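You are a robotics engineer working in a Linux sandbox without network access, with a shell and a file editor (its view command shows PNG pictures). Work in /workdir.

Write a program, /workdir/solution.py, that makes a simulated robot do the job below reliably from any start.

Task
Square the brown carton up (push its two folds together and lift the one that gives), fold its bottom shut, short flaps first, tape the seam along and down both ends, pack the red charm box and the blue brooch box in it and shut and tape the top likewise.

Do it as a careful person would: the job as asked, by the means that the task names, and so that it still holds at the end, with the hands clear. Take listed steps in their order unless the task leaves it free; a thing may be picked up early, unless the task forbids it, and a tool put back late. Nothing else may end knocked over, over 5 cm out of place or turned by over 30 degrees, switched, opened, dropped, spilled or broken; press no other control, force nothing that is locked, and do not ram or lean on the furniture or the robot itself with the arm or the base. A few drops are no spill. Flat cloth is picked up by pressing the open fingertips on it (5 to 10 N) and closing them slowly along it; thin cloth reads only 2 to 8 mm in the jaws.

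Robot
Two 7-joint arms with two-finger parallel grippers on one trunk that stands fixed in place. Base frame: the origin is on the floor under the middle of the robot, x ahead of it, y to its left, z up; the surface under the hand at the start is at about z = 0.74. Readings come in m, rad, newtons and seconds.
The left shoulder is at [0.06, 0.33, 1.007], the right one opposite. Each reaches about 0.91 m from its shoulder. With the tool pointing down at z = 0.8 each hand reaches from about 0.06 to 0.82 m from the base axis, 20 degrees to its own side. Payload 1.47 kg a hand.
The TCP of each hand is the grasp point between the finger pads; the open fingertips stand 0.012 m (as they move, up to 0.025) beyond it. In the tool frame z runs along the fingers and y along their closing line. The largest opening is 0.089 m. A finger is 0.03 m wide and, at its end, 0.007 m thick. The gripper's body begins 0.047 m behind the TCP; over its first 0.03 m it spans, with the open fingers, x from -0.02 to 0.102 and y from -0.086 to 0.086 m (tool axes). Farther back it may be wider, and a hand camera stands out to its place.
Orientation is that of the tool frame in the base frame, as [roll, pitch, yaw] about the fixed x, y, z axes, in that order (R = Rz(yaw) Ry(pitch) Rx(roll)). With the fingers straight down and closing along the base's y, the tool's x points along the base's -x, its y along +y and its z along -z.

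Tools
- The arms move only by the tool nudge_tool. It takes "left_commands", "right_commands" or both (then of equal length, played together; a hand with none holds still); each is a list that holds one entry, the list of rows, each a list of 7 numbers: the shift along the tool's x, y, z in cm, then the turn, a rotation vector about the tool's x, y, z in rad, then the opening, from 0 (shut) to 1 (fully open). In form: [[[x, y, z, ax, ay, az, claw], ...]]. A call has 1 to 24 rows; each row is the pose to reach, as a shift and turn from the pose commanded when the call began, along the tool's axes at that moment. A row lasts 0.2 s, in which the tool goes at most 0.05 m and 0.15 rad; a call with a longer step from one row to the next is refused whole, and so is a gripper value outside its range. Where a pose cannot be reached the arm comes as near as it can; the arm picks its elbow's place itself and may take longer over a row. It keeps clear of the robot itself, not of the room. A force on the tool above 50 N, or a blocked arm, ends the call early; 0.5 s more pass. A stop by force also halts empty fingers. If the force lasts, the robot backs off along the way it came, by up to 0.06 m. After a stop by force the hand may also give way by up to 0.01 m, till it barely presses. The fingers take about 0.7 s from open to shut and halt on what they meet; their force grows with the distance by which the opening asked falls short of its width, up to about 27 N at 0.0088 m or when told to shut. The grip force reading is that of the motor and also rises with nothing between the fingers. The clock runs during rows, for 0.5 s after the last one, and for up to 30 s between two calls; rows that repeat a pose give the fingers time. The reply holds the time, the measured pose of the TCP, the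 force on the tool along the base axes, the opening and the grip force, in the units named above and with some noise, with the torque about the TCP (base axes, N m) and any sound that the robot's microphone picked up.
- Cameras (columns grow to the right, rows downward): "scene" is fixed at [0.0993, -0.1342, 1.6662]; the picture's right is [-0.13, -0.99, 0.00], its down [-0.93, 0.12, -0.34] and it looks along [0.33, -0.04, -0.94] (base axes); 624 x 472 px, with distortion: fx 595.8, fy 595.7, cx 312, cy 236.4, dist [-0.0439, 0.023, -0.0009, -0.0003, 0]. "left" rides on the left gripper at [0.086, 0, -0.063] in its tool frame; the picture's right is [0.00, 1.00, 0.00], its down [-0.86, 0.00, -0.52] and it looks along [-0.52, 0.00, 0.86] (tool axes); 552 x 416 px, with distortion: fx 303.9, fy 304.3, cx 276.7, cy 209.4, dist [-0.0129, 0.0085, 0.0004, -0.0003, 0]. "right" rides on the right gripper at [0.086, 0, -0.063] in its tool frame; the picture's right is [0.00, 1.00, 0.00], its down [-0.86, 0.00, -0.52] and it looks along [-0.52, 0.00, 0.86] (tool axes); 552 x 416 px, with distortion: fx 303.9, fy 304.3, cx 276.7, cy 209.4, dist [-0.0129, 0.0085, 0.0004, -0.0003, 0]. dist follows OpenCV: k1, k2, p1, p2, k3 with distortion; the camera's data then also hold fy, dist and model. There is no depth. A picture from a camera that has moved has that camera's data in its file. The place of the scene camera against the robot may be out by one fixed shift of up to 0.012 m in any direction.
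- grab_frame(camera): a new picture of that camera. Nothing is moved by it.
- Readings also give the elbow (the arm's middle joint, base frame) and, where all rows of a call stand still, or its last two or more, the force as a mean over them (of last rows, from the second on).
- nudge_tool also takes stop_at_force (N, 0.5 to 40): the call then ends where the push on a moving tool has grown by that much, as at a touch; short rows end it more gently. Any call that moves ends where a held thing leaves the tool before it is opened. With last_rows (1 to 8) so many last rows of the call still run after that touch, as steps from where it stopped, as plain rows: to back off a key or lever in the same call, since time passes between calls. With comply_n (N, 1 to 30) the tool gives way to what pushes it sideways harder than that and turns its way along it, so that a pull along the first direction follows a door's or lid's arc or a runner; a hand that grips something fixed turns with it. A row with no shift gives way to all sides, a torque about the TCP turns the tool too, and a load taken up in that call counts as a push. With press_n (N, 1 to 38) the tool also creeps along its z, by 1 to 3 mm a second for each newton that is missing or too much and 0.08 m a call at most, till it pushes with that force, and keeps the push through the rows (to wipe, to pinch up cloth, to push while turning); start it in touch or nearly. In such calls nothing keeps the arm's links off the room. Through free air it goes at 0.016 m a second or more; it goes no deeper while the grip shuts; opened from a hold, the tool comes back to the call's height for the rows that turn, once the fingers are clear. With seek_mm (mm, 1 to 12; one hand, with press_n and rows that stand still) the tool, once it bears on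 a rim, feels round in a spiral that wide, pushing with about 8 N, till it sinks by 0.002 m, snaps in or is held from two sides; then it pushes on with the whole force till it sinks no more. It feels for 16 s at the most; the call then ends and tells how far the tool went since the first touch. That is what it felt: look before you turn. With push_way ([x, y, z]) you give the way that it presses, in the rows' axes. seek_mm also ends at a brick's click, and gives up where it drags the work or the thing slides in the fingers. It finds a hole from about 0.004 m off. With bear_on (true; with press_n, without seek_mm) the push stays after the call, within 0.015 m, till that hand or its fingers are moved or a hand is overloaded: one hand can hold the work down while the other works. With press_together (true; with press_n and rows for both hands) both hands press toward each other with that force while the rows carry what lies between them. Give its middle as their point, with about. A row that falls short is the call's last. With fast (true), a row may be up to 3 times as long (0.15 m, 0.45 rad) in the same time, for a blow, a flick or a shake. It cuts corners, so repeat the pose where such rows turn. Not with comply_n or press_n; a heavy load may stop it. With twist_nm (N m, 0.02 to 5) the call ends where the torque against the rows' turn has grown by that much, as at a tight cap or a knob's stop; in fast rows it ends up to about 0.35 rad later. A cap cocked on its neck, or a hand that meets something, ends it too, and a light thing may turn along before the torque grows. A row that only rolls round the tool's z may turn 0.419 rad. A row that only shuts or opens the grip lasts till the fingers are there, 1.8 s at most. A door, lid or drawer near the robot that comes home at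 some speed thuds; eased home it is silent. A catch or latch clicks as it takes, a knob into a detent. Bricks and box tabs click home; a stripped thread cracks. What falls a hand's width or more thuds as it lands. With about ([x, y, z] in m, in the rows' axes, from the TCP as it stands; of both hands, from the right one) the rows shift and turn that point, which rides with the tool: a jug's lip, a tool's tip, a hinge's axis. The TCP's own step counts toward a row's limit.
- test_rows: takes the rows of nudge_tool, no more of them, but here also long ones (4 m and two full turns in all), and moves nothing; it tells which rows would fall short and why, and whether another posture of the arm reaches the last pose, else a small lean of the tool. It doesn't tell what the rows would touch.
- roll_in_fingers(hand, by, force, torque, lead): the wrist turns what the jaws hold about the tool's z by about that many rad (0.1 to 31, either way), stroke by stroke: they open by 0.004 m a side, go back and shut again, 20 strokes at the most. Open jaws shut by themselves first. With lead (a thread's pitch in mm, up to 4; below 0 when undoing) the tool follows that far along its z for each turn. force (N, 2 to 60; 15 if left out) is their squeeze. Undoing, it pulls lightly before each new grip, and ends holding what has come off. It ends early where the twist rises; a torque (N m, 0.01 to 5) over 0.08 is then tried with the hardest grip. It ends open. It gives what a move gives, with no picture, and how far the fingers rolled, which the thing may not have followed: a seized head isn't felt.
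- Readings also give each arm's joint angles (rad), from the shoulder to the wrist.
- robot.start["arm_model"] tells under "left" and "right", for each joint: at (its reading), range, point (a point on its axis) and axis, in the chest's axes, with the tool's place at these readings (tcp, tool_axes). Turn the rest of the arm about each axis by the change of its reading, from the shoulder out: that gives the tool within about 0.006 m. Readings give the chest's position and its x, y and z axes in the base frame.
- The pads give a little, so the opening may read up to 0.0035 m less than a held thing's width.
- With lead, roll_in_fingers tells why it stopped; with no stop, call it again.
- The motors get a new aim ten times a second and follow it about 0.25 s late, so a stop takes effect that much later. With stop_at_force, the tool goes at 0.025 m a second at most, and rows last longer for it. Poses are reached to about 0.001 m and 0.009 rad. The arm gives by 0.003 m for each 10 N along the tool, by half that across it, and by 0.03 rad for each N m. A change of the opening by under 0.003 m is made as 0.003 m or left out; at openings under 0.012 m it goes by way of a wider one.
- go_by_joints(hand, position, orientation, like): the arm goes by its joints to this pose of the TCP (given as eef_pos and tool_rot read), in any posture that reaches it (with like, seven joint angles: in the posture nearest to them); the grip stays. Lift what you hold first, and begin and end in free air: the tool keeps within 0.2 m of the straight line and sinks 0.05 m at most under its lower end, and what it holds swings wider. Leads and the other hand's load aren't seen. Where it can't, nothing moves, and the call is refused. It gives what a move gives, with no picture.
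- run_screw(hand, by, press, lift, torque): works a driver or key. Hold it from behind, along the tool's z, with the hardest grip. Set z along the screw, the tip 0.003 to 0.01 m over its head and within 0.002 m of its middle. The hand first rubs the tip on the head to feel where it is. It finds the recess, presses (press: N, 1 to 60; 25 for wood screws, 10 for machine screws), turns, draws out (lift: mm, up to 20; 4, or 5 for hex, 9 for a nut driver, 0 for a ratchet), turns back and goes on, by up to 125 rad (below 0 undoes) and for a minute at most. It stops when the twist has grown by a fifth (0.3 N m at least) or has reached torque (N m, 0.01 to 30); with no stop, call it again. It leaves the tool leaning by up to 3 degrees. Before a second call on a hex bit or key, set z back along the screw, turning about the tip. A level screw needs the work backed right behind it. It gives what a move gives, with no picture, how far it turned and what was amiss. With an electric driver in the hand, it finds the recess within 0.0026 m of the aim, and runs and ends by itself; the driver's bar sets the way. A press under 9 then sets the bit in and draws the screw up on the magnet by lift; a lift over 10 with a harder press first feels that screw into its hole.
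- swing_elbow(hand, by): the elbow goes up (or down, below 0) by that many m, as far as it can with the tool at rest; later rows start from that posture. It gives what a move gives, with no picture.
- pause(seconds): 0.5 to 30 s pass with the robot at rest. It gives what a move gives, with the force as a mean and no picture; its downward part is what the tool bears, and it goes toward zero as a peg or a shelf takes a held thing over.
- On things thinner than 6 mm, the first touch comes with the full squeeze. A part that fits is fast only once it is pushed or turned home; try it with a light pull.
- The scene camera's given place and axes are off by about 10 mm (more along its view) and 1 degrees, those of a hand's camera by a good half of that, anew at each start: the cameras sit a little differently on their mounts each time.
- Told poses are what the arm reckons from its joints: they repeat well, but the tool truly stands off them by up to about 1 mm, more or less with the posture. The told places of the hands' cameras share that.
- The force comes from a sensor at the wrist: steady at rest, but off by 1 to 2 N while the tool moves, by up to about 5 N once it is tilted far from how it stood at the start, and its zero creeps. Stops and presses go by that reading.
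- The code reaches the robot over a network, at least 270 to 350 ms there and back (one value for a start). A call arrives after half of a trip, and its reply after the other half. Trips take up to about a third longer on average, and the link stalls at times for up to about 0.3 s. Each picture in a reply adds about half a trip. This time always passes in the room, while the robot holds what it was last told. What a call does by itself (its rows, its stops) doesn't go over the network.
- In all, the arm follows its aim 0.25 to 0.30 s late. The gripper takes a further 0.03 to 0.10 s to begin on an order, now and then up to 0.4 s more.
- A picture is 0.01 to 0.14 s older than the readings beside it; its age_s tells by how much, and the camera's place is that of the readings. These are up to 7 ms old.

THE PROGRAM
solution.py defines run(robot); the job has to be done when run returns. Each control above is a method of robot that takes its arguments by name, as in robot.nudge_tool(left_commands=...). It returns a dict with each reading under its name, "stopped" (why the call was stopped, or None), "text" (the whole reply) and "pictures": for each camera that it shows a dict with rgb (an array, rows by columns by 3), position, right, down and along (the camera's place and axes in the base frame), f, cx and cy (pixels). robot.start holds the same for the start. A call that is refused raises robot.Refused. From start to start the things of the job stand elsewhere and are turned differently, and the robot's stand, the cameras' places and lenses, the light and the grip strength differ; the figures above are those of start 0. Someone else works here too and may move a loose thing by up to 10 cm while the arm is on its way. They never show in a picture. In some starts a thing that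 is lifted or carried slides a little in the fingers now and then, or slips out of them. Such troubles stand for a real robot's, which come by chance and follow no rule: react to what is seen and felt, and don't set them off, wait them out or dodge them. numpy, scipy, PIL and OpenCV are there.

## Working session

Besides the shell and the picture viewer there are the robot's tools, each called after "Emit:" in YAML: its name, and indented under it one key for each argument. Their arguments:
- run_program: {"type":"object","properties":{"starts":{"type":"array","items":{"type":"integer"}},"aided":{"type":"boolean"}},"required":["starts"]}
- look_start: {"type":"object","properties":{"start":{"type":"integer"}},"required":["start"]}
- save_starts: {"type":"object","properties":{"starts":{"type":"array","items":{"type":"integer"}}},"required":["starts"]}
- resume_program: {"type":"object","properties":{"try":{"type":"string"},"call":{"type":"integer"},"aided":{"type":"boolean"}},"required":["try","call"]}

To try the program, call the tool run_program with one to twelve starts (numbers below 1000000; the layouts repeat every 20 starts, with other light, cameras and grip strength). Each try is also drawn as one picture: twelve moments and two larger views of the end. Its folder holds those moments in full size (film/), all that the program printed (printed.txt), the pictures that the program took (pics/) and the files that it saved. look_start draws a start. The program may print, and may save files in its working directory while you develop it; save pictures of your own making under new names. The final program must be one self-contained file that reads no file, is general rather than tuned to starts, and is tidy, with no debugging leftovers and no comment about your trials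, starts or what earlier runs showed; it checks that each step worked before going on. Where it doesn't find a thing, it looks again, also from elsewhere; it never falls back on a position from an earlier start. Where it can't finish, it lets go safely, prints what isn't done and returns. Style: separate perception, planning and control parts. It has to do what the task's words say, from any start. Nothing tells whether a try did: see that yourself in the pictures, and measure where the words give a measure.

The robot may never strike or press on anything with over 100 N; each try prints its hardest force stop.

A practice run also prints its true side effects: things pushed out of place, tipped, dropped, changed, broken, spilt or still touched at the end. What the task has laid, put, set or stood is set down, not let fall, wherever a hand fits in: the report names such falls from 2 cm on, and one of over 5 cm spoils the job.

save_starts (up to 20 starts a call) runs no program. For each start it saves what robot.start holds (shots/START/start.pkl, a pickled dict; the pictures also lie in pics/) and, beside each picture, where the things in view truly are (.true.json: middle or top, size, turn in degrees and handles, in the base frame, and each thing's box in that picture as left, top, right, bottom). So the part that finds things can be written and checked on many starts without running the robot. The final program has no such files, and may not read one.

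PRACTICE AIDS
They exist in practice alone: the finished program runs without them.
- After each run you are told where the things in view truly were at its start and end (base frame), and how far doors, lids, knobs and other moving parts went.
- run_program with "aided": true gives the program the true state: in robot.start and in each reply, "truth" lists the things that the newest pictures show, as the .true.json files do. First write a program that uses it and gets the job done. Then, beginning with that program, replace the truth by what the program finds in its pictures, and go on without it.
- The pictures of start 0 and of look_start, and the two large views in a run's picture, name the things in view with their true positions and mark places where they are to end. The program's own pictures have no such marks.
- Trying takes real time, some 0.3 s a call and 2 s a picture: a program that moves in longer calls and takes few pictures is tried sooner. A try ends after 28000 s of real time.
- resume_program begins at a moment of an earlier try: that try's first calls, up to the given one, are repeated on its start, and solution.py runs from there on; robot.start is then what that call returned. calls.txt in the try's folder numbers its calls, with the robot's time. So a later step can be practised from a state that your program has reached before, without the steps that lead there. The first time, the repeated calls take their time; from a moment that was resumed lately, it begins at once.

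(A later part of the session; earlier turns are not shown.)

Emit:
run_program:
  starts: [150,151,152,153,154,155,157,159,160,161,163,164]

```text
start 150: the program ran to its end; ended at 1441 s after 846 calls; force stops 0; side effects: none; picture: runs/095_start150/film.png
truly, at the start (base frame, m): brown carton middle [0.574, -0.146, 0.742], turned -86.0 degrees; red charm box middle [0.607, 0.099, 0.755], turned -118.0 degrees; brown carton inside top [0.53, -0.149, 0.818], turned -86.0 degrees; blue brooch box middle [0.48, 0.111, 0.757], turned -8.0 degrees; brown carton back bottom flap middle [0.498, -0.302, 0.751], turned to 0.0 degrees (shut 90.0, open 0.0); brown carton front bottom flap middle [0.486, -0.153, 0.742], turned to 0.0 degrees (shut 90.0, open 0.0); brown carton left bottom flap middle [0.487, -0.122, 0.748], turned to 0.0 degrees (shut 90.0, open 0.0); brown carton back wall middle [0.586, -0.295, 0.751], turned to 178.0 degrees (shut 90.0, open 0.0); brown carton left wall middle [0.572, -0.116, 0.748], turned to 2.0 degrees (shut 90.0, open 0.0); brown carton back top flap middle [0.675, -0.288, 0.751], turned to 0.0 degrees (shut 90.0, open 0.0); brown carton left top flap middle [0.657, -0.109, 0.748], turned to 0.0 degrees (shut 90.0, open 0.0); brown carton front top flap middle [0.663, -0.139, 0.742], turned to 0.0 degrees (shut 90.0, open 0.0); red tape gun middle [0.559, -0.473, 0.769], turned 6.0 degrees
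truly, at the end (base frame, m): brown carton middle [0.457, -0.089, 0.792], turned 31.0 degrees; brown carton front top flap middle [0.477, -0.122, 0.843], turned to 90.3 degrees (shut 90.0, open 0.0)
truly, parts that move: brown carton back bottom flap turns from 90 (shut) to 0 (open) degrees: 0 at the start, -0.1 to 90.3 on the way, 90 at the end; brown carton front bottom flap turns from 90 (shut) to 0 (open) degrees: 0 at the start, -2.3 to 90.7 on the way, 90.1 at the end; brown carton left bottom flap turns from 90 (shut) to 0 (open) degrees: 0 at the start, 0 to 129.2 on the way, 89.9 at the end; brown carton back wall turns from 90 (shut) to 0 (open) degrees: 178 at the start, 45 to 178 on the way, 90.2 at the end; brown carton left wall turns from 90 (shut) to 0 (open) degrees: 2 at the start, 2 to 135 on the way, 89.8 at the end; brown carton back top flap turns from 90 (shut) to 0 (open) degrees: 0 at the start, -2.3 to 90.3 on the way, 90.3 at the end; brown carton left top flap turns from 90 (shut) to 0 (open) degrees: 0 at the start, 0 to 128.4 on the way, 90 at the end; brown carton front top flap turns from 90 (shut) to 0 (open) degrees: 0 at the start, -0.9 to 91.1 on the way, 90.3 at the end
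Could not put the tape gun back yet: the right arm did not get through: stopped (right hand): the held thing left the tool; the commanded pose is now the measured one
Could not put the tape gun back yet: the tape gun has moved

start 151: the program ran to its end; ended at 1171 s after 646 calls; force stops 0; side effects: none; picture: runs/095_start151/film.png
truly, at the start (base frame, m): brown carton middle [0.494, 0.012, 0.742], turned -84.0 degrees; red charm box middle [0.572, 0.202, 0.755], turned -132.0 degrees; brown carton inside top [0.45, 0.007, 0.818], turned -84.0 degrees; blue brooch box middle [0.422, 0.249, 0.757], turned -45.0 degrees; brown carton back wall middle [0.51, -0.138, 0.751], turned to 178.0 degrees (shut 90.0, open 0.0); brown carton back top flap middle [0.598, -0.128, 0.751], turned to 0.0 degrees (shut 90.0, open 0.0); brown carton back bottom flap middle [0.422, -0.147, 0.751], turned to 0.0 degrees (shut 90.0, open 0.0); brown carton front top flap middle [0.583, 0.021, 0.742], turned to 0.0 degrees (shut 90.0, open 0.0); brown carton left wall middle [0.491, 0.041, 0.748], turned to 2.0 degrees (shut 90.0, open 0.0); brown carton left top flap middle [0.576, 0.05, 0.748], turned to 0.0 degrees (shut 90.0, open 0.0); brown carton front bottom flap middle [0.406, 0.002, 0.742], turned to 0.0 degrees (shut 90.0, open 0.0); brown carton left bottom flap middle [0.407, 0.033, 0.748], turned to 0.0 degrees (shut 90.0, open 0.0); red tape gun middle [0.566, -0.346, 0.769], turned 11.0 degrees; carton leaflet middle [0.839, -0.028, 0.873], turned -84.0 degrees
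truly, at the end (base frame, m): brown carton middle [0.542, -0.219, 0.792], turned -153.0 degrees; brown carton right top flap middle [0.443, -0.182, 0.839], turned to 90.0 degrees (shut 90.0, open 0.0); brown carton front top flap middle [0.525, -0.185, 0.843], turned to 90.3 degrees (shut 90.0, open 0.0); brown carton right wall middle [0.409, -0.201, 0.792], turned to 87.5 degrees (shut 90.0, open 0.0); brown carton back top flap middle [0.484, -0.119, 0.843], turned to 90.3 degrees (shut 90.0, open 0.0)
truly, parts that move: brown carton back wall turns from 90 (shut) to 0 (open) degrees: 178 at the start, 45 to 178 on the way, 92.5 at the end; brown carton back top flap turns from 90 (shut) to 0 (open) degrees: 0 at the start, -0.4 to 90.3 on the way, 90.3 at the end; brown carton back bottom flap turns from 90 (shut) to 0 (open) degrees: 0 at the start, -0.3 to 90.3 on the way, 90.2 at the end; brown carton front top flap turns from 90 (shut) to 0 (open) degrees: 0 at the start, -1.6 to 90.3 on the way, 90.3 at the end; brown carton left wall turns from 90 (shut) to 0 (open) degrees: 2 at the start, 2 to 135 on the way, 87.5 at the end; brown carton left top flap turns from 90 (shut) to 0 (open) degrees: 0 at the start, 0 to 127.7 on the way, 90 at the end; brown carton front bottom flap turns from 90 (shut) to 0 (open) degrees: 0 at the start, -2.2 to 90.7 on the way, 90 at the end; brown carton left bottom flap turns from 90 (shut) to 0 (open) degrees: 0 at the start, 0 to 122.4 on the way, 89.7 at the end

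start 152: the program ran to its end; ended at 1217 s after 679 calls; force stops 0; side effects: none; picture: runs/095_start152/film.png
truly, at the start (base frame, m): brown carton middle [0.522, -0.129, 0.742], turned -114.0 degrees; red charm box middle [0.547, 0.11, 0.755], turned 18.0 degrees; brown carton inside top [0.481, -0.111, 0.818], turned -114.0 degrees; blue brooch box middle [0.37, 0.041, 0.757], turned 8.0 degrees; brown carton back wall middle [0.462, -0.266, 0.751], turned to 178.0 degrees (shut 90.0, open 0.0); brown carton back top flap middle [0.544, -0.302, 0.751], turned to 0.0 degrees (shut 90.0, open 0.0); brown carton back bottom flap middle [0.381, -0.231, 0.751], turned to 0.0 degrees (shut 90.0, open 0.0); brown carton left bottom flap middle [0.456, -0.068, 0.748], turned to 0.0 degrees (shut 90.0, open 0.0); brown carton left wall middle [0.534, -0.102, 0.748], turned to 2.0 degrees (shut 90.0, open 0.0); brown carton front top flap middle [0.604, -0.165, 0.742], turned to 0.0 degrees (shut 90.0, open 0.0); brown carton front bottom flap middle [0.441, -0.094, 0.742], turned to 0.0 degrees (shut 90.0, open 0.0); brown carton left top flap middle [0.612, -0.136, 0.748], turned to 0.0 degrees (shut 90.0, open 0.0); carton leaflet middle [0.76, -0.229, 0.873], turned -97.0 degrees; red tape gun middle [0.454, -0.466, 0.769], turned -1.0 degrees
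truly, at the end (base frame, m): brown carton middle [0.404, -0.163, 0.792], turned 25.0 degrees; brown carton left top flap middle [0.376, -0.26, 0.839], turned to 90.0 degrees (shut 90.0, open 0.0); brown carton back top flap middle [0.457, -0.265, 0.843], turned to 90.3 degrees (shut 90.0, open 0.0); red tape gun middle [0.448, -0.47, 0.769], turned 4.0 degrees; brown carton left wall middle [0.342, -0.277, 0.792], turned to 88.1 degrees (shut 90.0, open 0.0); brown carton back wall middle [0.474, -0.3, 0.792], turned to 91.9 degrees (shut 90.0, open 0.0)
truly, parts that move: brown carton back wall turns from 90 (shut) to 0 (open) degrees: 178 at the start, 45 to 178 on the way, 91.9 at the end; brown carton back top flap turns from 90 (shut) to 0 (open) degrees: 0 at the start, -1.7 to 90.3 on the way, 90.3 at the end; brown carton back bottom flap turns from 90 (shut) to 0 (open) degrees: 0 at the start, -2.2 to 90.3 on the way, 90 at the end; brown carton left bottom flap turns from 90 (shut) to 0 (open) degrees: 0 at the start, 0 to 137 on the way, 89.9 at the end; brown carton left wall turns from 90 (shut) to 0 (open) degrees: 2 at the start, 2 to 135 on the way, 88.1 at the end; brown carton front top flap turns from 90 (shut) to 0 (open) degrees: 0 at the start, -2.3 to 90.8 on the way, 90.3 at the end; brown carton front bottom flap turns from 90 (shut) to 0 (open) degrees: 0 at the start, -0.1 to 90.7 on the way, 90.1 at the end; brown carton left top flap turns from 90 (shut) to 0 (open) degrees: 0 at the start, 0 to 129.9 on the way, 90 at the end

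start 153: the program ran to its end; ended at 1197 s after 674 calls; force stops 0; side effects: none; picture: runs/095_start153/film.png
truly, at the start (base frame, m): brown carton middle [0.456, -0.121, 0.742], turned -80.0 degrees; red charm box middle [0.556, 0.121, 0.755], turned 121.0 degrees; brown carton inside top [0.412, -0.129, 0.818], turned -80.0 degrees; blue brooch box middle [0.359, 0.096, 0.757], turned 169.0 degrees; brown carton back top flap middle [0.57, -0.253, 0.751], turned to 0.0 degrees (shut 90.0, open 0.0); brown carton back wall middle [0.482, -0.269, 0.751], turned to 178.0 degrees (shut 90.0, open 0.0); brown carton right wall middle [0.488, -0.299, 0.744], turned to 2.0 degrees (shut 90.0, open 0.0); brown carton back bottom flap middle [0.395, -0.285, 0.751], turned to 0.0 degrees (shut 90.0, open 0.0); brown carton right bottom flap middle [0.404, -0.314, 0.744], turned to -0.0 degrees (shut 90.0, open 0.0); brown carton front top flap middle [0.543, -0.106, 0.742], turned to 0.0 degrees (shut 90.0, open 0.0); red tape gun middle [0.468, -0.461, 0.769], turned 3.0 degrees; brown carton left top flap middle [0.534, -0.077, 0.748], turned to 0.0 degrees (shut 90.0, open 0.0); brown carton left wall middle [0.45, -0.092, 0.748], turned to 2.0 degrees (shut 90.0, open 0.0); carton leaflet middle [0.752, -0.096, 0.873], turned -88.0 degrees; brown carton front bottom flap middle [0.368, -0.137, 0.742], turned to 0.0 degrees (shut 90.0, open 0.0); brown carton left bottom flap middle [0.367, -0.107, 0.748], turned to 0.0 degrees (shut 90.0, open 0.0)
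truly, at the end (base frame, m): brown carton middle [0.351, -0.058, 0.792], turned 46.0 degrees; brown carton right top flap middle [0.457, -0.061, 0.839], turned to 90.0 degrees (shut 90.0, open 0.0); brown carton front top flap middle [0.378, -0.085, 0.843], turned to 90.3 degrees (shut 90.0, open 0.0); red tape gun middle [0.466, -0.464, 0.769], turned 6.0 degrees; brown carton right wall middle [0.483, -0.033, 0.792], turned to 87.4 degrees (shut 90.0, open 0.0); brown carton back top flap middle [0.438, -0.134, 0.843], turned to 90.2 degrees (shut 90.0, open 0.0)
truly, parts that move: brown carton back top flap turns from 90 (shut) to 0 (open) degrees: 0 at the start, -2.3 to 90.3 on the way, 90.2 at the end; brown carton back wall turns from 90 (shut) to 0 (open) degrees: 178 at the start, 45 to 178 on the way, 92.6 at the end; brown carton right wall turns from 90 (shut) to 0 (open) degrees: 2 at the start, 2 to 135 on the way, 87.4 at the end; brown carton back bottom flap turns from 90 (shut) to 0 (open) degrees: 0 at the start, -0.4 to 90.3 on the way, 90 at the end; brown carton right bottom flap turns from 90 (shut) to 0 (open) degrees: -0 at the start, -0 to 125 on the way, 89.7 at the end; brown carton front top flap turns from 90 (shut) to 0 (open) degrees: 0 at the start, -1 to 90.7 on the way, 90.3 at the end; brown carton left top flap turns from 90 (shut) to 0 (open) degrees: 0 at the start, 0 to 127.9 on the way, 90 at the end; brown carton left wall turns from 90 (shut) to 0 (open) degrees: 2 at the start, 2 to 135 on the way, 87.4 at the end

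start 154: the program ran to its end; ended at 1169 s after 660 calls; force stops 0; side effects: none; picture: runs/095_start154/film.png
truly, at the start (base frame, m): brown carton middle [0.512, -0.006, 0.742], turned -107.0 degrees; red charm box middle [0.601, 0.223, 0.755], turned -121.0 degrees; brown carton inside top [0.469, 0.007, 0.818], turned -107.0 degrees; blue brooch box middle [0.453, 0.224, 0.757], turned 80.0 degrees; brown carton back wall middle [0.468, -0.15, 0.751], turned to 178.0 degrees (shut 90.0, open 0.0); brown carton back bottom flap middle [0.383, -0.124, 0.751], turned to 0.0 degrees (shut 90.0, open 0.0); brown carton front bottom flap middle [0.427, 0.019, 0.742], turned to 0.0 degrees (shut 90.0, open 0.0); brown carton left wall middle [0.521, 0.022, 0.748], turned to 2.0 degrees (shut 90.0, open 0.0); brown carton left bottom flap middle [0.44, 0.047, 0.748], turned to 0.0 degrees (shut 90.0, open 0.0); brown carton back top flap middle [0.553, -0.176, 0.751], turned to 0.0 degrees (shut 90.0, open 0.0); brown carton front top flap middle [0.597, -0.032, 0.742], turned to 0.0 degrees (shut 90.0, open 0.0); brown carton left top flap middle [0.602, -0.002, 0.748], turned to 0.0 degrees (shut 90.0, open 0.0); red tape gun middle [0.529, -0.354, 0.769], turned 7.0 degrees; carton leaflet middle [0.805, -0.022, 0.873], turned -90.0 degrees
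truly, at the end (base frame, m): brown carton middle [0.526, -0.201, 0.792], turned -146.0 degrees; brown carton right top flap middle [0.422, -0.177, 0.839], turned to 90.0 degrees (shut 90.0, open 0.0); brown carton front top flap middle [0.504, -0.169, 0.843], turned to 90.3 degrees (shut 90.0, open 0.0); brown carton right wall middle [0.392, -0.2, 0.792], turned to 87.4 degrees (shut 90.0, open 0.0); brown carton back top flap middle [0.455, -0.109, 0.843], turned to 90.3 degrees (shut 90.0, open 0.0); red tape gun middle [0.523, -0.357, 0.769], turned 9.0 degrees
truly, parts that move: brown carton back wall turns from 90 (shut) to 0 (open) degrees: 178 at the start, 45 to 178 on the way, 92.6 at the end; brown carton back bottom flap turns from 90 (shut) to 0 (open) degrees: 0 at the start, -2.3 to 90.3 on the way, 90 at the end; brown carton front bottom flap turns from 90 (shut) to 0 (open) degrees: 0 at the start, -0.6 to 90.7 on the way, 90 at the end; brown carton left wall turns from 90 (shut) to 0 (open) degrees: 2 at the start, 2 to 135 on the way, 87.4 at the end; brown carton left bottom flap turns from 90 (shut) to 0 (open) degrees: 0 at the start, 0 to 126.1 on the way, 89.7 at the end; brown carton back top flap turns from 90 (shut) to 0 (open) degrees: 0 at the start, -1.9 to 90.7 on the way, 90.3 at the end; brown carton front top flap turns from 90 (shut) to 0 (open) degrees: 0 at the start, -0.5 to 90.3 on the way, 90.3 at the end; brown carton left top flap turns from 90 (shut) to 0 (open) degrees: 0 at the start, 0 to 129.2 on the way, 90 at the end
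Could not pack the red box yet: the left arm did not get through: stopped (left hand): the held thing left the tool; the commanded pose is now the measured one

start 155: the program ran to its end; ended at 1160 s after 653 calls; force stops 0; side effects: none; picture: runs/095_start155/film.png
truly, at the start (base frame, m): brown carton middle [0.447, -0.182, 0.742], turned -95.0 degrees; red charm box middle [0.649, 0.037, 0.755], turned -127.0 degrees; brown carton inside top [0.403, -0.179, 0.818], turned -95.0 degrees; blue brooch box middle [0.405, 0.05, 0.757], turned 0.0 degrees; brown carton back bottom flap middle [0.346, -0.324, 0.751], turned to 0.0 degrees (shut 90.0, open 0.0); brown carton back wall middle [0.435, -0.332, 0.751], turned to 178.0 degrees (shut 90.0, open 0.0); brown carton front bottom flap middle [0.359, -0.175, 0.742], turned to 0.0 degrees (shut 90.0, open 0.0); brown carton left bottom flap middle [0.365, -0.145, 0.748], turned to 0.0 degrees (shut 90.0, open 0.0); brown carton left wall middle [0.45, -0.152, 0.748], turned to 2.0 degrees (shut 90.0, open 0.0); brown carton back top flap middle [0.523, -0.339, 0.751], turned to 0.0 degrees (shut 90.0, open 0.0); brown carton left top flap middle [0.535, -0.16, 0.748], turned to 0.0 degrees (shut 90.0, open 0.0); brown carton front top flap middle [0.536, -0.19, 0.742], turned to 0.0 degrees (shut 90.0, open 0.0); red tape gun middle [0.463, -0.548, 0.769], turned 4.0 degrees; carton leaflet middle [0.757, -0.269, 0.873], turned -91.0 degrees
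truly, at the end (base frame, m): brown carton middle [0.45, -0.18, 0.792], turned -137.0 degrees; brown carton back top flap middle [0.368, -0.098, 0.843], turned to 90.3 degrees (shut 90.0, open 0.0); brown carton left top flap middle [0.446, -0.079, 0.839], turned to 90.0 degrees (shut 90.0, open 0.0); brown carton front top flap middle [0.424, -0.152, 0.843], turned to 90.3 degrees (shut 90.0, open 0.0); brown carton back wall middle [0.342, -0.071, 0.792], turned to 91.5 degrees (shut 90.0, open 0.0); brown carton right top flap middle [0.346, -0.172, 0.839], turned to 90.0 degrees (shut 90.0, open 0.0); brown carton left wall middle [0.474, -0.052, 0.792], turned to 88.5 degrees (shut 90.0, open 0.0); red tape gun middle [0.449, -0.559, 0.769], turned 9.0 degrees
truly, parts that move: brown carton back bottom flap turns from 90 (shut) to 0 (open) degrees: 0 at the start, -2.3 to 90.3 on the way, 90.1 at the end; brown carton back wall turns from 90 (shut) to 0 (open) degrees: 178 at the start, 45 to 178 on the way, 91.5 at the end; brown carton front bottom flap turns from 90 (shut) to 0 (open) degrees: 0 at the start, -0.2 to 90.7 on the way, 90 at the end; brown carton left bottom flap turns from 90 (shut) to 0 (open) degrees: 0 at the start, 0 to 127.2 on the way, 89.7 at the end; brown carton left wall turns from 90 (shut) to 0 (open) degrees: 2 at the start, 2 to 135 on the way, 88.5 at the end; brown carton back top flap turns from 90 (shut) to 0 (open) degrees: 0 at the start, -0.2 to 90.9 on the way, 90.3 at the end; brown carton left top flap turns from 90 (shut) to 0 (open) degrees: 0 at the start, 0 to 126.8 on the way, 90 at the end; brown carton front top flap turns from 90 (shut) to 0 (open) degrees: 0 at the start, -2.3 to 90.3 on the way, 90.3 at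 the end

start 157: the program ran to its end; ended at 1211 s after 662 calls; force stops 0; side effects: none; picture: runs/095_start157/film.png
truly, at the start (base frame, m): brown carton middle [0.419, -0.04, 0.742], turned -88.0 degrees; red charm box middle [0.576, 0.195, 0.755], turned -24.0 degrees; brown carton inside top [0.374, -0.041, 0.818], turned -88.0 degrees; blue brooch box middle [0.42, 0.144, 0.757], turned 123.0 degrees; brown carton back wall middle [0.423, -0.189, 0.751], turned to 178.0 degrees (shut 90.0, open 0.0); brown carton back top flap middle [0.512, -0.187, 0.751], turned to 0.0 degrees (shut 90.0, open 0.0); brown carton left wall middle [0.418, -0.01, 0.748], turned to 2.0 degrees (shut 90.0, open 0.0); brown carton front top flap middle [0.507, -0.037, 0.742], turned to 0.0 degrees (shut 90.0, open 0.0); brown carton left top flap middle [0.503, -0.007, 0.748], turned to 0.0 degrees (shut 90.0, open 0.0); brown carton back bottom flap middle [0.334, -0.192, 0.751], turned to 0.0 degrees (shut 90.0, open 0.0); brown carton front bottom flap middle [0.33, -0.042, 0.742], turned to 0.0 degrees (shut 90.0, open 0.0); brown carton left bottom flap middle [0.333, -0.012, 0.748], turned to 0.0 degrees (shut 90.0, open 0.0); red tape gun middle [0.503, -0.403, 0.769], turned 0.0 degrees; carton leaflet middle [0.8, -0.066, 0.873], turned -93.0 degrees
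truly, at the end (base frame, m): brown carton middle [0.51, -0.007, 0.792], turned 175.0 degrees; brown carton right top flap middle [0.445, 0.077, 0.839], turned to 90.0 degrees (shut 90.0, open 0.0); brown carton back top flap middle [0.514, 0.109, 0.843], turned to 90.3 degrees (shut 90.0, open 0.0); brown carton front top flap middle [0.513, 0.032, 0.843], turned to 90.3 degrees (shut 90.0, open 0.0); brown carton right wall middle [0.407, 0.079, 0.792], turned to 87.7 degrees (shut 90.0, open 0.0); brown carton back wall middle [0.517, 0.147, 0.792], turned to 92.3 degrees (shut 90.0, open 0.0); brown carton left top flap middle [0.582, 0.063, 0.839], turned to 90.0 degrees (shut 90.0, open 0.0); red tape gun middle [0.498, -0.401, 0.769], turned 2.0 degrees
truly, parts that move: brown carton back wall turns from 90 (shut) to 0 (open) degrees: 178 at the start, 45 to 178 on the way, 92.3 at the end; brown carton back top flap turns from 90 (shut) to 0 (open) degrees: 0 at the start, -0.6 to 90.3 on the way, 90.3 at the end; brown carton left wall turns from 90 (shut) to 0 (open) degrees: 2 at the start, 2 to 135 on the way, 87.7 at the end; brown carton front top flap turns from 90 (shut) to 0 (open) degrees: 0 at the start, -2.3 to 90.7 on the way, 90.3 at the end; brown carton left top flap turns from 90 (shut) to 0 (open) degrees: 0 at the start, 0 to 126.3 on the way, 90 at the end; brown carton back bottom flap turns from 90 (shut) to 0 (open) degrees: 0 at the start, -2.4 to 90.3 on the way, 90.1 at the end; brown carton front bottom flap turns from 90 (shut) to 0 (open) degrees: 0 at the start, -0.1 to 90.3 on the way, 90.1 at the end; brown carton left bottom flap turns from 90 (shut) to 0 (open) degrees: 0 at the start, 0 to 126.9 on the way, 89.7 at the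 end

start 159: the program ran to its end; ended at 1200 s after 665 calls; force stops 0; side effects: none; picture: runs/095_start159/film.png
truly, at the start (base frame, m): brown carton middle [0.44, -0.206, 0.742], turned -83.0 degrees; red charm box middle [0.503, 0.003, 0.755], turned 86.0 degrees; brown carton inside top [0.395, -0.211, 0.818], turned -83.0 degrees; blue brooch box middle [0.375, 0.026, 0.757], turned 56.0 degrees; brown carton back wall middle [0.458, -0.354, 0.751], turned to 178.0 degrees (shut 90.0, open 0.0); red tape gun middle [0.446, -0.53, 0.769], turned -1.0 degrees; brown carton left top flap middle [0.52, -0.165, 0.748], turned to 0.0 degrees (shut 90.0, open 0.0); brown carton back bottom flap middle [0.37, -0.365, 0.751], turned to 0.0 degrees (shut 90.0, open 0.0); brown carton left wall middle [0.436, -0.176, 0.748], turned to 2.0 degrees (shut 90.0, open 0.0); brown carton back top flap middle [0.546, -0.343, 0.751], turned to 0.0 degrees (shut 90.0, open 0.0); brown carton front top flap middle [0.528, -0.195, 0.742], turned to 0.0 degrees (shut 90.0, open 0.0); brown carton left bottom flap middle [0.352, -0.186, 0.748], turned to 0.0 degrees (shut 90.0, open 0.0); brown carton front bottom flap middle [0.351, -0.216, 0.742], turned to 0.0 degrees (shut 90.0, open 0.0); carton leaflet middle [0.767, -0.267, 0.873], turned -98.0 degrees
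truly, at the end (base frame, m): brown carton middle [0.402, -0.194, 0.792], turned 23.0 degrees; red tape gun middle [0.442, -0.529, 0.769], turned 0.0 degrees; brown carton left top flap middle [0.369, -0.289, 0.839], turned to 90.0 degrees (shut 90.0, open 0.0); brown carton back top flap middle [0.45, -0.299, 0.843], turned to 90.3 degrees (shut 90.0, open 0.0)
truly, parts that move: brown carton back wall turns from 90 (shut) to 0 (open) degrees: 178 at the start, 45 to 178 on the way, 91.7 at the end; brown carton left top flap turns from 90 (shut) to 0 (open) degrees: 0 at the start, 0 to 127.2 on the way, 90 at the end; brown carton back bottom flap turns from 90 (shut) to 0 (open) degrees: 0 at the start, -2.3 to 90.3 on the way, 90 at the end; brown carton left wall turns from 90 (shut) to 0 (open) degrees: 2 at the start, 2 to 135 on the way, 88.3 at the end; brown carton back top flap turns from 90 (shut) to 0 (open) degrees: 0 at the start, -0.1 to 90.3 on the way, 90.3 at the end; brown carton front top flap turns from 90 (shut) to 0 (open) degrees: 0 at the start, -2.2 to 90.8 on the way, 90.3 at the end; brown carton left bottom flap turns from 90 (shut) to 0 (open) degrees: 0 at the start, 0 to 129.5 on the way, 89.9 at the end; brown carton front bottom flap turns from 90 (shut) to 0 (open) degrees: 0 at the start, -0.4 to 90.7 on the way, 90.1 at the end

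start 160: the program ran to its end; ended at 491 s after 207 calls; force stops 0; side effects: none; picture: runs/095_start160/film.png
truly, at the start (base frame, m): brown carton middle [0.413, -0.212, 0.742], turned -109.0 degrees; red charm box middle [0.511, 0.015, 0.755], turned 173.0 degrees; brown carton inside top [0.371, -0.198, 0.818], turned -109.0 degrees; blue brooch box middle [0.338, -0.003, 0.757], turned 3.0 degrees; brown carton back wall middle [0.365, -0.354, 0.751], turned to 178.0 degrees (shut 90.0, open 0.0); brown carton back top flap middle [0.449, -0.383, 0.751], turned to 0.0 degrees (shut 90.0, open 0.0); brown carton back bottom flap middle [0.281, -0.326, 0.751], turned to 0.0 degrees (shut 90.0, open 0.0); red tape gun middle [0.385, -0.55, 0.769], turned 1.0 degrees; brown carton left wall middle [0.423, -0.184, 0.748], turned to 2.0 degrees (shut 90.0, open 0.0); brown carton front top flap middle [0.497, -0.241, 0.742], turned to 0.0 degrees (shut 90.0, open 0.0); brown carton left bottom flap middle [0.342, -0.156, 0.748], turned to 0.0 degrees (shut 90.0, open 0.0); brown carton front bottom flap middle [0.329, -0.184, 0.742], turned to 0.0 degrees (shut 90.0, open 0.0); brown carton left top flap middle [0.503, -0.211, 0.748], turned to 0.0 degrees (shut 90.0, open 0.0); carton leaflet middle [0.668, -0.22, 0.873], turned -88.0 degrees
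truly, at the end (base frame, m): brown carton middle [0.32, -0.196, 0.866], turned -100.0 degrees; red charm box middle [0.511, 0.015, 0.755], turned 173.0 degrees; brown carton inside top [0.396, -0.21, 0.911], turned -100.0 degrees; blue brooch box middle [0.6, 0.063, 0.757], turned -94.0 degrees; brown carton left bottom flap middle [0.407, -0.142, 0.929], turned to 66.4 degrees (shut 90.0, open 0.0); brown carton front bottom flap middle [0.32, -0.196, 0.955], turned to 0.0 degrees (shut 90.0, open 0.0); brown carton left wall middle [0.415, -0.108, 0.866], turned to 87.4 degrees (shut 90.0, open 0.0); brown carton back bottom flap middle [0.47, -0.23, 0.955], turned to -0.0 degrees (shut 90.0, open 0.0); brown carton right bottom flap middle [0.384, -0.284, 0.928], turned to 67.7 degrees (shut 90.0, open 0.0); brown carton right wall middle [0.376, -0.318, 0.866], turned to 87.4 degrees (shut 90.0, open 0.0); red tape gun middle [0.385, -0.55, 0.769], turned 1.0 degrees; brown carton left top flap middle [0.415, -0.108, 0.782], turned to 0.0 degrees (shut 90.0, open 0.0); brown carton back wall middle [0.47, -0.23, 0.866], turned to 92.6 degrees (shut 90.0, open 0.0)
truly, parts that move: brown carton back wall turns from 90 (shut) to 0 (open) degrees: 178 at the start, 45 to 178 on the way, 92.6 at the end; brown carton back top flap turns from 90 (shut) to 0 (open) degrees: 0 at the start, 0 to 0.5 on the way, 0.2 at the end; brown carton back bottom flap turns from 90 (shut) to 0 (open) degrees: 0 at the start, 0 to 0 on the way, -0 at the end; brown carton left wall turns from 90 (shut) to 0 (open) degrees: 2 at the start, 2 to 135 on the way, 87.4 at the end; brown carton front top flap turns from 90 (shut) to 0 (open) degrees: 0 at the start, 0 to 1.3 on the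 way, 1.3 at the end; brown carton left bottom flap turns from 90 (shut) to 0 (open) degrees: 0 at the start, 0 to 128.1 on the way, 66.4 at the end; brown carton front bottom flap turns from 90 (shut) to 0 (open) degrees: 0 at the start, 0 to 0 on the way, 0 at the end; brown carton left top flap turns from 90 (shut) to 0 (open) degrees: 0 at the start, 0 to 0 on the way, 0 at the end
Could not fold the bottom's long flaps yet: the hands have no room at the carton
Could not fold the bottom's long flaps yet: the hands have no room at the carton
Could not fold the bottom's long flaps yet: the hands have no room at the carton
Could not fold the bottom's long flaps yet: the hands have no room at the carton
Could not fold the bottom's long flaps yet: the hands have no room at the carton
Not done: fold the bottom's long flaps; take the tape gun; tape the bottom; put the tape gun back; turn its top up; set it ready for packing; pack the red box; pack the blue box; fold the top's short flaps; fold the top's long flaps; take the tape gun; tape the top; put the tape gun back

start 161: the program ran to its end; ended at 1272 s after 697 calls; force stops 0; side effects: none; picture: runs/095_start161/film.png
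truly, at the start (base frame, m): red charm box middle [0.637, 0.117, 0.755], turned 106.0 degrees; brown carton inside top [0.528, -0.11, 0.818], turned -91.0 degrees; blue brooch box middle [0.495, 0.1, 0.757], turned -98.0 degrees; brown carton back bottom flap middle [0.48, -0.258, 0.751], turned to 0.0 degrees (shut 90.0, open 0.0); brown carton front bottom flap middle [0.483, -0.109, 0.742], turned to 0.0 degrees (shut 90.0, open 0.0); brown carton back wall middle [0.569, -0.26, 0.751], turned to 178.0 degrees (shut 90.0, open 0.0); brown carton left bottom flap middle [0.488, -0.079, 0.748], turned to 0.0 degrees (shut 90.0, open 0.0); brown carton left wall middle [0.573, -0.08, 0.748], turned to 2.0 degrees (shut 90.0, open 0.0); brown carton back top flap middle [0.658, -0.262, 0.751], turned to 0.0 degrees (shut 90.0, open 0.0); brown carton front top flap middle [0.661, -0.112, 0.742], turned to 0.0 degrees (shut 90.0, open 0.0); brown carton left top flap middle [0.658, -0.082, 0.748], turned to 0.0 degrees (shut 90.0, open 0.0)
truly, at the end (base frame, m): brown carton middle [0.626, -0.022, 0.792], turned -25.0 degrees; brown carton left top flap middle [0.535, -0.062, 0.839], turned to 90.0 degrees (shut 90.0, open 0.0); brown carton front top flap middle [0.61, -0.056, 0.843], turned to 90.3 degrees (shut 90.0, open 0.0); brown carton left wall middle [0.499, -0.048, 0.792], turned to 87.4 degrees (shut 90.0, open 0.0)
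truly, parts that move: brown carton back bottom flap turns from 90 (shut) to 0 (open) degrees: 0 at the start, -2.3 to 90.3 on the way, 90.1 at the end; brown carton front bottom flap turns from 90 (shut) to 0 (open) degrees: 0 at the start, -0.3 to 90.3 on the way, 90.1 at the end; brown carton back wall turns from 90 (shut) to 0 (open) degrees: 178 at the start, 45 to 178 on the way, 92.6 at the end; brown carton left bottom flap turns from 90 (shut) to 0 (open) degrees: 0 at the start, 0 to 133 on the way, 89.8 at the end; brown carton left wall turns from 90 (shut) to 0 (open) degrees: 2 at the start, 2 to 135 on the way, 87.4 at the end; brown carton back top flap turns from 90 (shut) to 0 (open) degrees: 0 at the start, -2.4 to 90.3 on the way, 90.3 at the end; brown carton front top flap turns from 90 (shut) to 0 (open) degrees: 0 at the start, 0 to 90.4 on the way, 90.3 at the end; brown carton left top flap turns from 90 (shut) to 0 (open) degrees: 0 at the start, 0 to 116.3 on the way, 90 at the end
Could not pack the blue box yet: the left arm did not get through: stopped (left hand): the held thing left the tool; the commanded pose is now the measured one

start 163: the program ran to its end; ended at 1283 s after 735 calls; force stops 0; side effects: none; picture: runs/095_start163/film.png
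truly, at the start (base frame, m): brown carton middle [0.545, -0.128, 0.742], turned -96.0 degrees; red charm box middle [0.623, 0.004, 0.755], turned -94.0 degrees; brown carton inside top [0.501, -0.124, 0.818], turned -96.0 degrees; blue brooch box middle [0.608, 0.129, 0.757], turned 67.0 degrees; brown carton back wall middle [0.53, -0.277, 0.751], turned to 178.0 degrees (shut 90.0, open 0.0); brown carton back bottom flap middle [0.442, -0.269, 0.751], turned to 0.0 degrees (shut 90.0, open 0.0); brown carton back top flap middle [0.619, -0.286, 0.751], turned to 0.0 degrees (shut 90.0, open 0.0); red tape gun middle [0.543, -0.492, 0.769], turned -1.0 degrees; brown carton front bottom flap middle [0.457, -0.119, 0.742], turned to 0.0 degrees (shut 90.0, open 0.0); brown carton left wall middle [0.548, -0.098, 0.748], turned to 2.0 degrees (shut 90.0, open 0.0); brown carton front top flap middle [0.633, -0.137, 0.742], turned to 0.0 degrees (shut 90.0, open 0.0); brown carton left bottom flap middle [0.463, -0.09, 0.748], turned to 0.0 degrees (shut 90.0, open 0.0); brown carton left top flap middle [0.632, -0.106, 0.748], turned to 0.0 degrees (shut 90.0, open 0.0); carton leaflet middle [0.875, -0.236, 0.873], turned -96.0 degrees
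truly, at the end (base frame, m): brown carton middle [0.456, -0.13, 0.792], turned 30.0 degrees
truly, parts that move: brown carton back wall turns from 90 (shut) to 0 (open) degrees: 178 at the start, 45 to 178 on the way, 92.6 at the end; brown carton back bottom flap turns from 90 (shut) to 0 (open) degrees: 0 at the start, -2.3 to 90.3 on the way, 90.1 at the end; brown carton back top flap turns from 90 (shut) to 0 (open) degrees: 0 at the start, -2.4 to 90.3 on the way, 90.3 at the end; brown carton front bottom flap turns from 90 (shut) to 0 (open) degrees: 0 at the start, -0.5 to 90.7 on the way, 90.1 at the end; brown carton left wall turns from 90 (shut) to 0 (open) degrees: 2 at the start, 2 to 135 on the way, 87.4 at the end; brown carton front top flap turns from 90 (shut) to 0 (open) degrees: 0 at the start, 0 to 90.4 on the way, 90.3 at the end; brown carton left bottom flap turns from 90 (shut) to 0 (open) degrees: 0 at the start, 0 to 127.3 on the way, 89.8 at the end; brown carton left top flap turns from 90 (shut) to 0 (open) degrees: 0 at the start, 0 to 128.8 on the way, 90 at the end
Could not pack the red box yet: the red box has moved

start 164: the program ran to its end; ended at 1261 s after 743 calls; force stops 0; side effects: none; picture: runs/095_start164/film.png
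truly, at the start (base frame, m): brown carton middle [0.495, -0.067, 0.742], turned 13.0 degrees; red charm box middle [0.659, 0.211, 0.755], turned -99.0 degrees; brown carton inside top [0.505, -0.111, 0.818], turned 13.0 degrees; blue brooch box middle [0.507, 0.159, 0.757], turned -141.0 degrees; brown carton left bottom flap middle [0.485, -0.157, 0.748], turned to 0.0 degrees (shut 90.0, open 0.0); brown carton front bottom flap middle [0.515, -0.154, 0.742], turned to 0.0 degrees (shut 90.0, open 0.0); red tape gun middle [0.591, -0.352, 0.769], turned 9.0 degrees; brown carton left wall middle [0.466, -0.074, 0.748], turned to 2.0 degrees (shut 90.0, open 0.0); brown carton back bottom flap middle [0.661, -0.12, 0.751], turned to 0.0 degrees (shut 90.0, open 0.0); brown carton left top flap middle [0.447, 0.009, 0.748], turned to 0.0 degrees (shut 90.0, open 0.0); brown carton back wall middle [0.641, -0.033, 0.751], turned to 178.0 degrees (shut 90.0, open 0.0); brown carton front top flap middle [0.475, 0.019, 0.742], turned to 0.0 degrees (shut 90.0, open 0.0); brown carton back top flap middle [0.621, 0.053, 0.751], turned to 0.0 degrees (shut 90.0, open 0.0); square picture glass middle [0.545, -0.608, 0.746], turned -156.0 degrees; square bronze rim middle [0.63, -0.6, 0.745], turned -66.0 degrees
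truly, at the end (base frame, m): brown carton middle [0.514, 0.019, 0.792], turned 174.0 degrees; brown carton right top flap middle [0.45, 0.104, 0.839], turned to 90.0 degrees (shut 90.0, open 0.0); brown carton back top flap middle [0.519, 0.135, 0.843], turned to 90.3 degrees (shut 90.0, open 0.0); brown carton front top flap middle [0.518, 0.057, 0.843], turned to 90.3 degrees (shut 90.0, open 0.0); brown carton back wall middle [0.523, 0.173, 0.792], turned to 92.6 degrees (shut 90.0, open 0.0); brown carton right wall middle [0.412, 0.106, 0.792], turned to 87.4 degrees (shut 90.0, open 0.0); brown carton left top flap middle [0.587, 0.088, 0.839], turned to 90.0 degrees (shut 90.0, open 0.0)
truly, parts that move: brown carton left bottom flap turns from 90 (shut) to 0 (open) degrees: 0 at the start, 0 to 131.4 on the way, 89.7 at the end; brown carton front bottom flap turns from 90 (shut) to 0 (open) degrees: 0 at the start, -2.3 to 90.6 on the way, 90 at the end; brown carton left wall turns from 90 (shut) to 0 (open) degrees: 2 at the start, 2 to 135 on the way, 87.4 at the end; brown carton back bottom flap turns from 90 (shut) to 0 (open) degrees: 0 at the start, -0.3 to 90.7 on the way, 90 at the end; brown carton left top flap turns from 90 (shut) to 0 (open) degrees: 0 at the start, 0 to 127.5 on the way, 90 at the end; brown carton back wall turns from 90 (shut) to 0 (open) degrees: 178 at the start, 45 to 178 on the way, 92.6 at the end; brown carton front top flap turns from 90 (shut) to 0 (open) degrees: 0 at the start, -2.3 to 90.6 on the way, 90.3 at the end; brown carton back top flap turns from 90 (shut) to 0 (open) degrees: 0 at the start, -0.9 to 90.3 on the way, 90.3 at the end
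Could not tape the top yet: the right arm did not get through: stopped (right hand): the held thing left the tool; the commanded pose is now the measured one
Could not tape the top yet: the tape gun has moved
Could not tape the top yet: the tape gun has moved
Could not tape the top yet: the tape gun has moved
Could not tape the top yet: the tape gun has moved
Not done: tape the top; put the tape gun back
```

```bash
cd /workdir; tail -70 runs/095_start164/calls.txt | cut -c1-110; ls runs/095_start164/pics | tail -30 | tr '\n' ' '
```

```text
674 1154.7 s nudge_tool
675 1155.0 s grab_frame
676 1155.4 s grab_frame
677 1159.9 s nudge_tool
678 1161.6 s nudge_tool
679 1165.4 s nudge_tool
680 1167.0 s go_by_joints
681 1168.7 s go_by_joints
682 1170.1 s nudge_tool
683 1170.4 s grab_frame
684 1170.8 s grab_frame
685 1171.3 s grab_frame
686 1173.2 s nudge_tool
687 1175.6 s go_by_joints
688 1177.3 s go_by_joints
689 1177.6 s grab_frame
690 1178.0 s grab_frame
691 1180.7 s go_by_joints
692 1182.4 s go_by_joints
693 1184.6 s nudge_tool
694 1184.9 s grab_frame
695 1185.3 s grab_frame
696 1185.8 s grab_frame
697 1187.5 s nudge_tool
698 1190.0 s go_by_joints
699 1192.4 s go_by_joints
700 1192.7 s grab_frame
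701 1193.2 s grab_frame
702 1195.2 s nudge_tool
703 1199.4 s nudge_tool
704 1199.7 s grab_frame
705 1200.1 s grab_frame
706 1204.6 s nudge_tool
707 1206.2 s nudge_tool
708 1210.1 s nudge_tool
709 1211.8 s go_by_joints
710 1213.5 s go_by_joints
711 1214.9 s nudge_tool
712 1215.2 s grab_frame
713 1215.6 s grab_frame
714 1216.0 s grab_frame
715 1217.9 s nudge_tool
716 1219.6 s go_by_joints
717 1222.1 s go_by_joints
718 1222.4 s grab_frame
719 1222.9 s grab_frame
720 1225.6 s go_by_joints
721 1227.3 s go_by_joints
722 1229.3 s nudge_tool
723 1229.6 s grab_frame
724 1230.0 s grab_frame
725 1230.5 s grab_frame
726 1232.2 s nudge_tool
727 1233.9 s go_by_joints
728 1235.6 s go_by_joints
729 1235.9 s grab_frame
730 1236.4 s grab_frame
731 1237.7 s nudge_tool
732 1241.9 s nudge_tool
733 1242.2 s grab_frame
734 1242.7 s grab_frame
735 1247.1 s nudge_tool
736 1248.8 s nudge_tool
737 1252.6 s nudge_tool
738 1255.2 s go_by_joints
739 1256.9 s go_by_joints
740 1259.1 s nudge_tool
741 1259.4 s grab_frame
742 1259.8 s grab_frame
743 1260.3 s grab_frame
750_scene.json 750_scene.png 751_left.json 751_left.png 752_right.json 752_right.png 756_scene.json 756_scene.png 757_right.json 757_right.png 761_scene.json 761_scene.png 762_left.json 762_left.png 763_right.json 763_right.png 767_scene.json 767_scene.png 768_right.json 768_right.png 771_scene.json 771_scene.png 772_right.json 772_right.png 779_scene.json 779_scene.png 780_left.json 780_left.png 781_right.json 781_right.png 
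```

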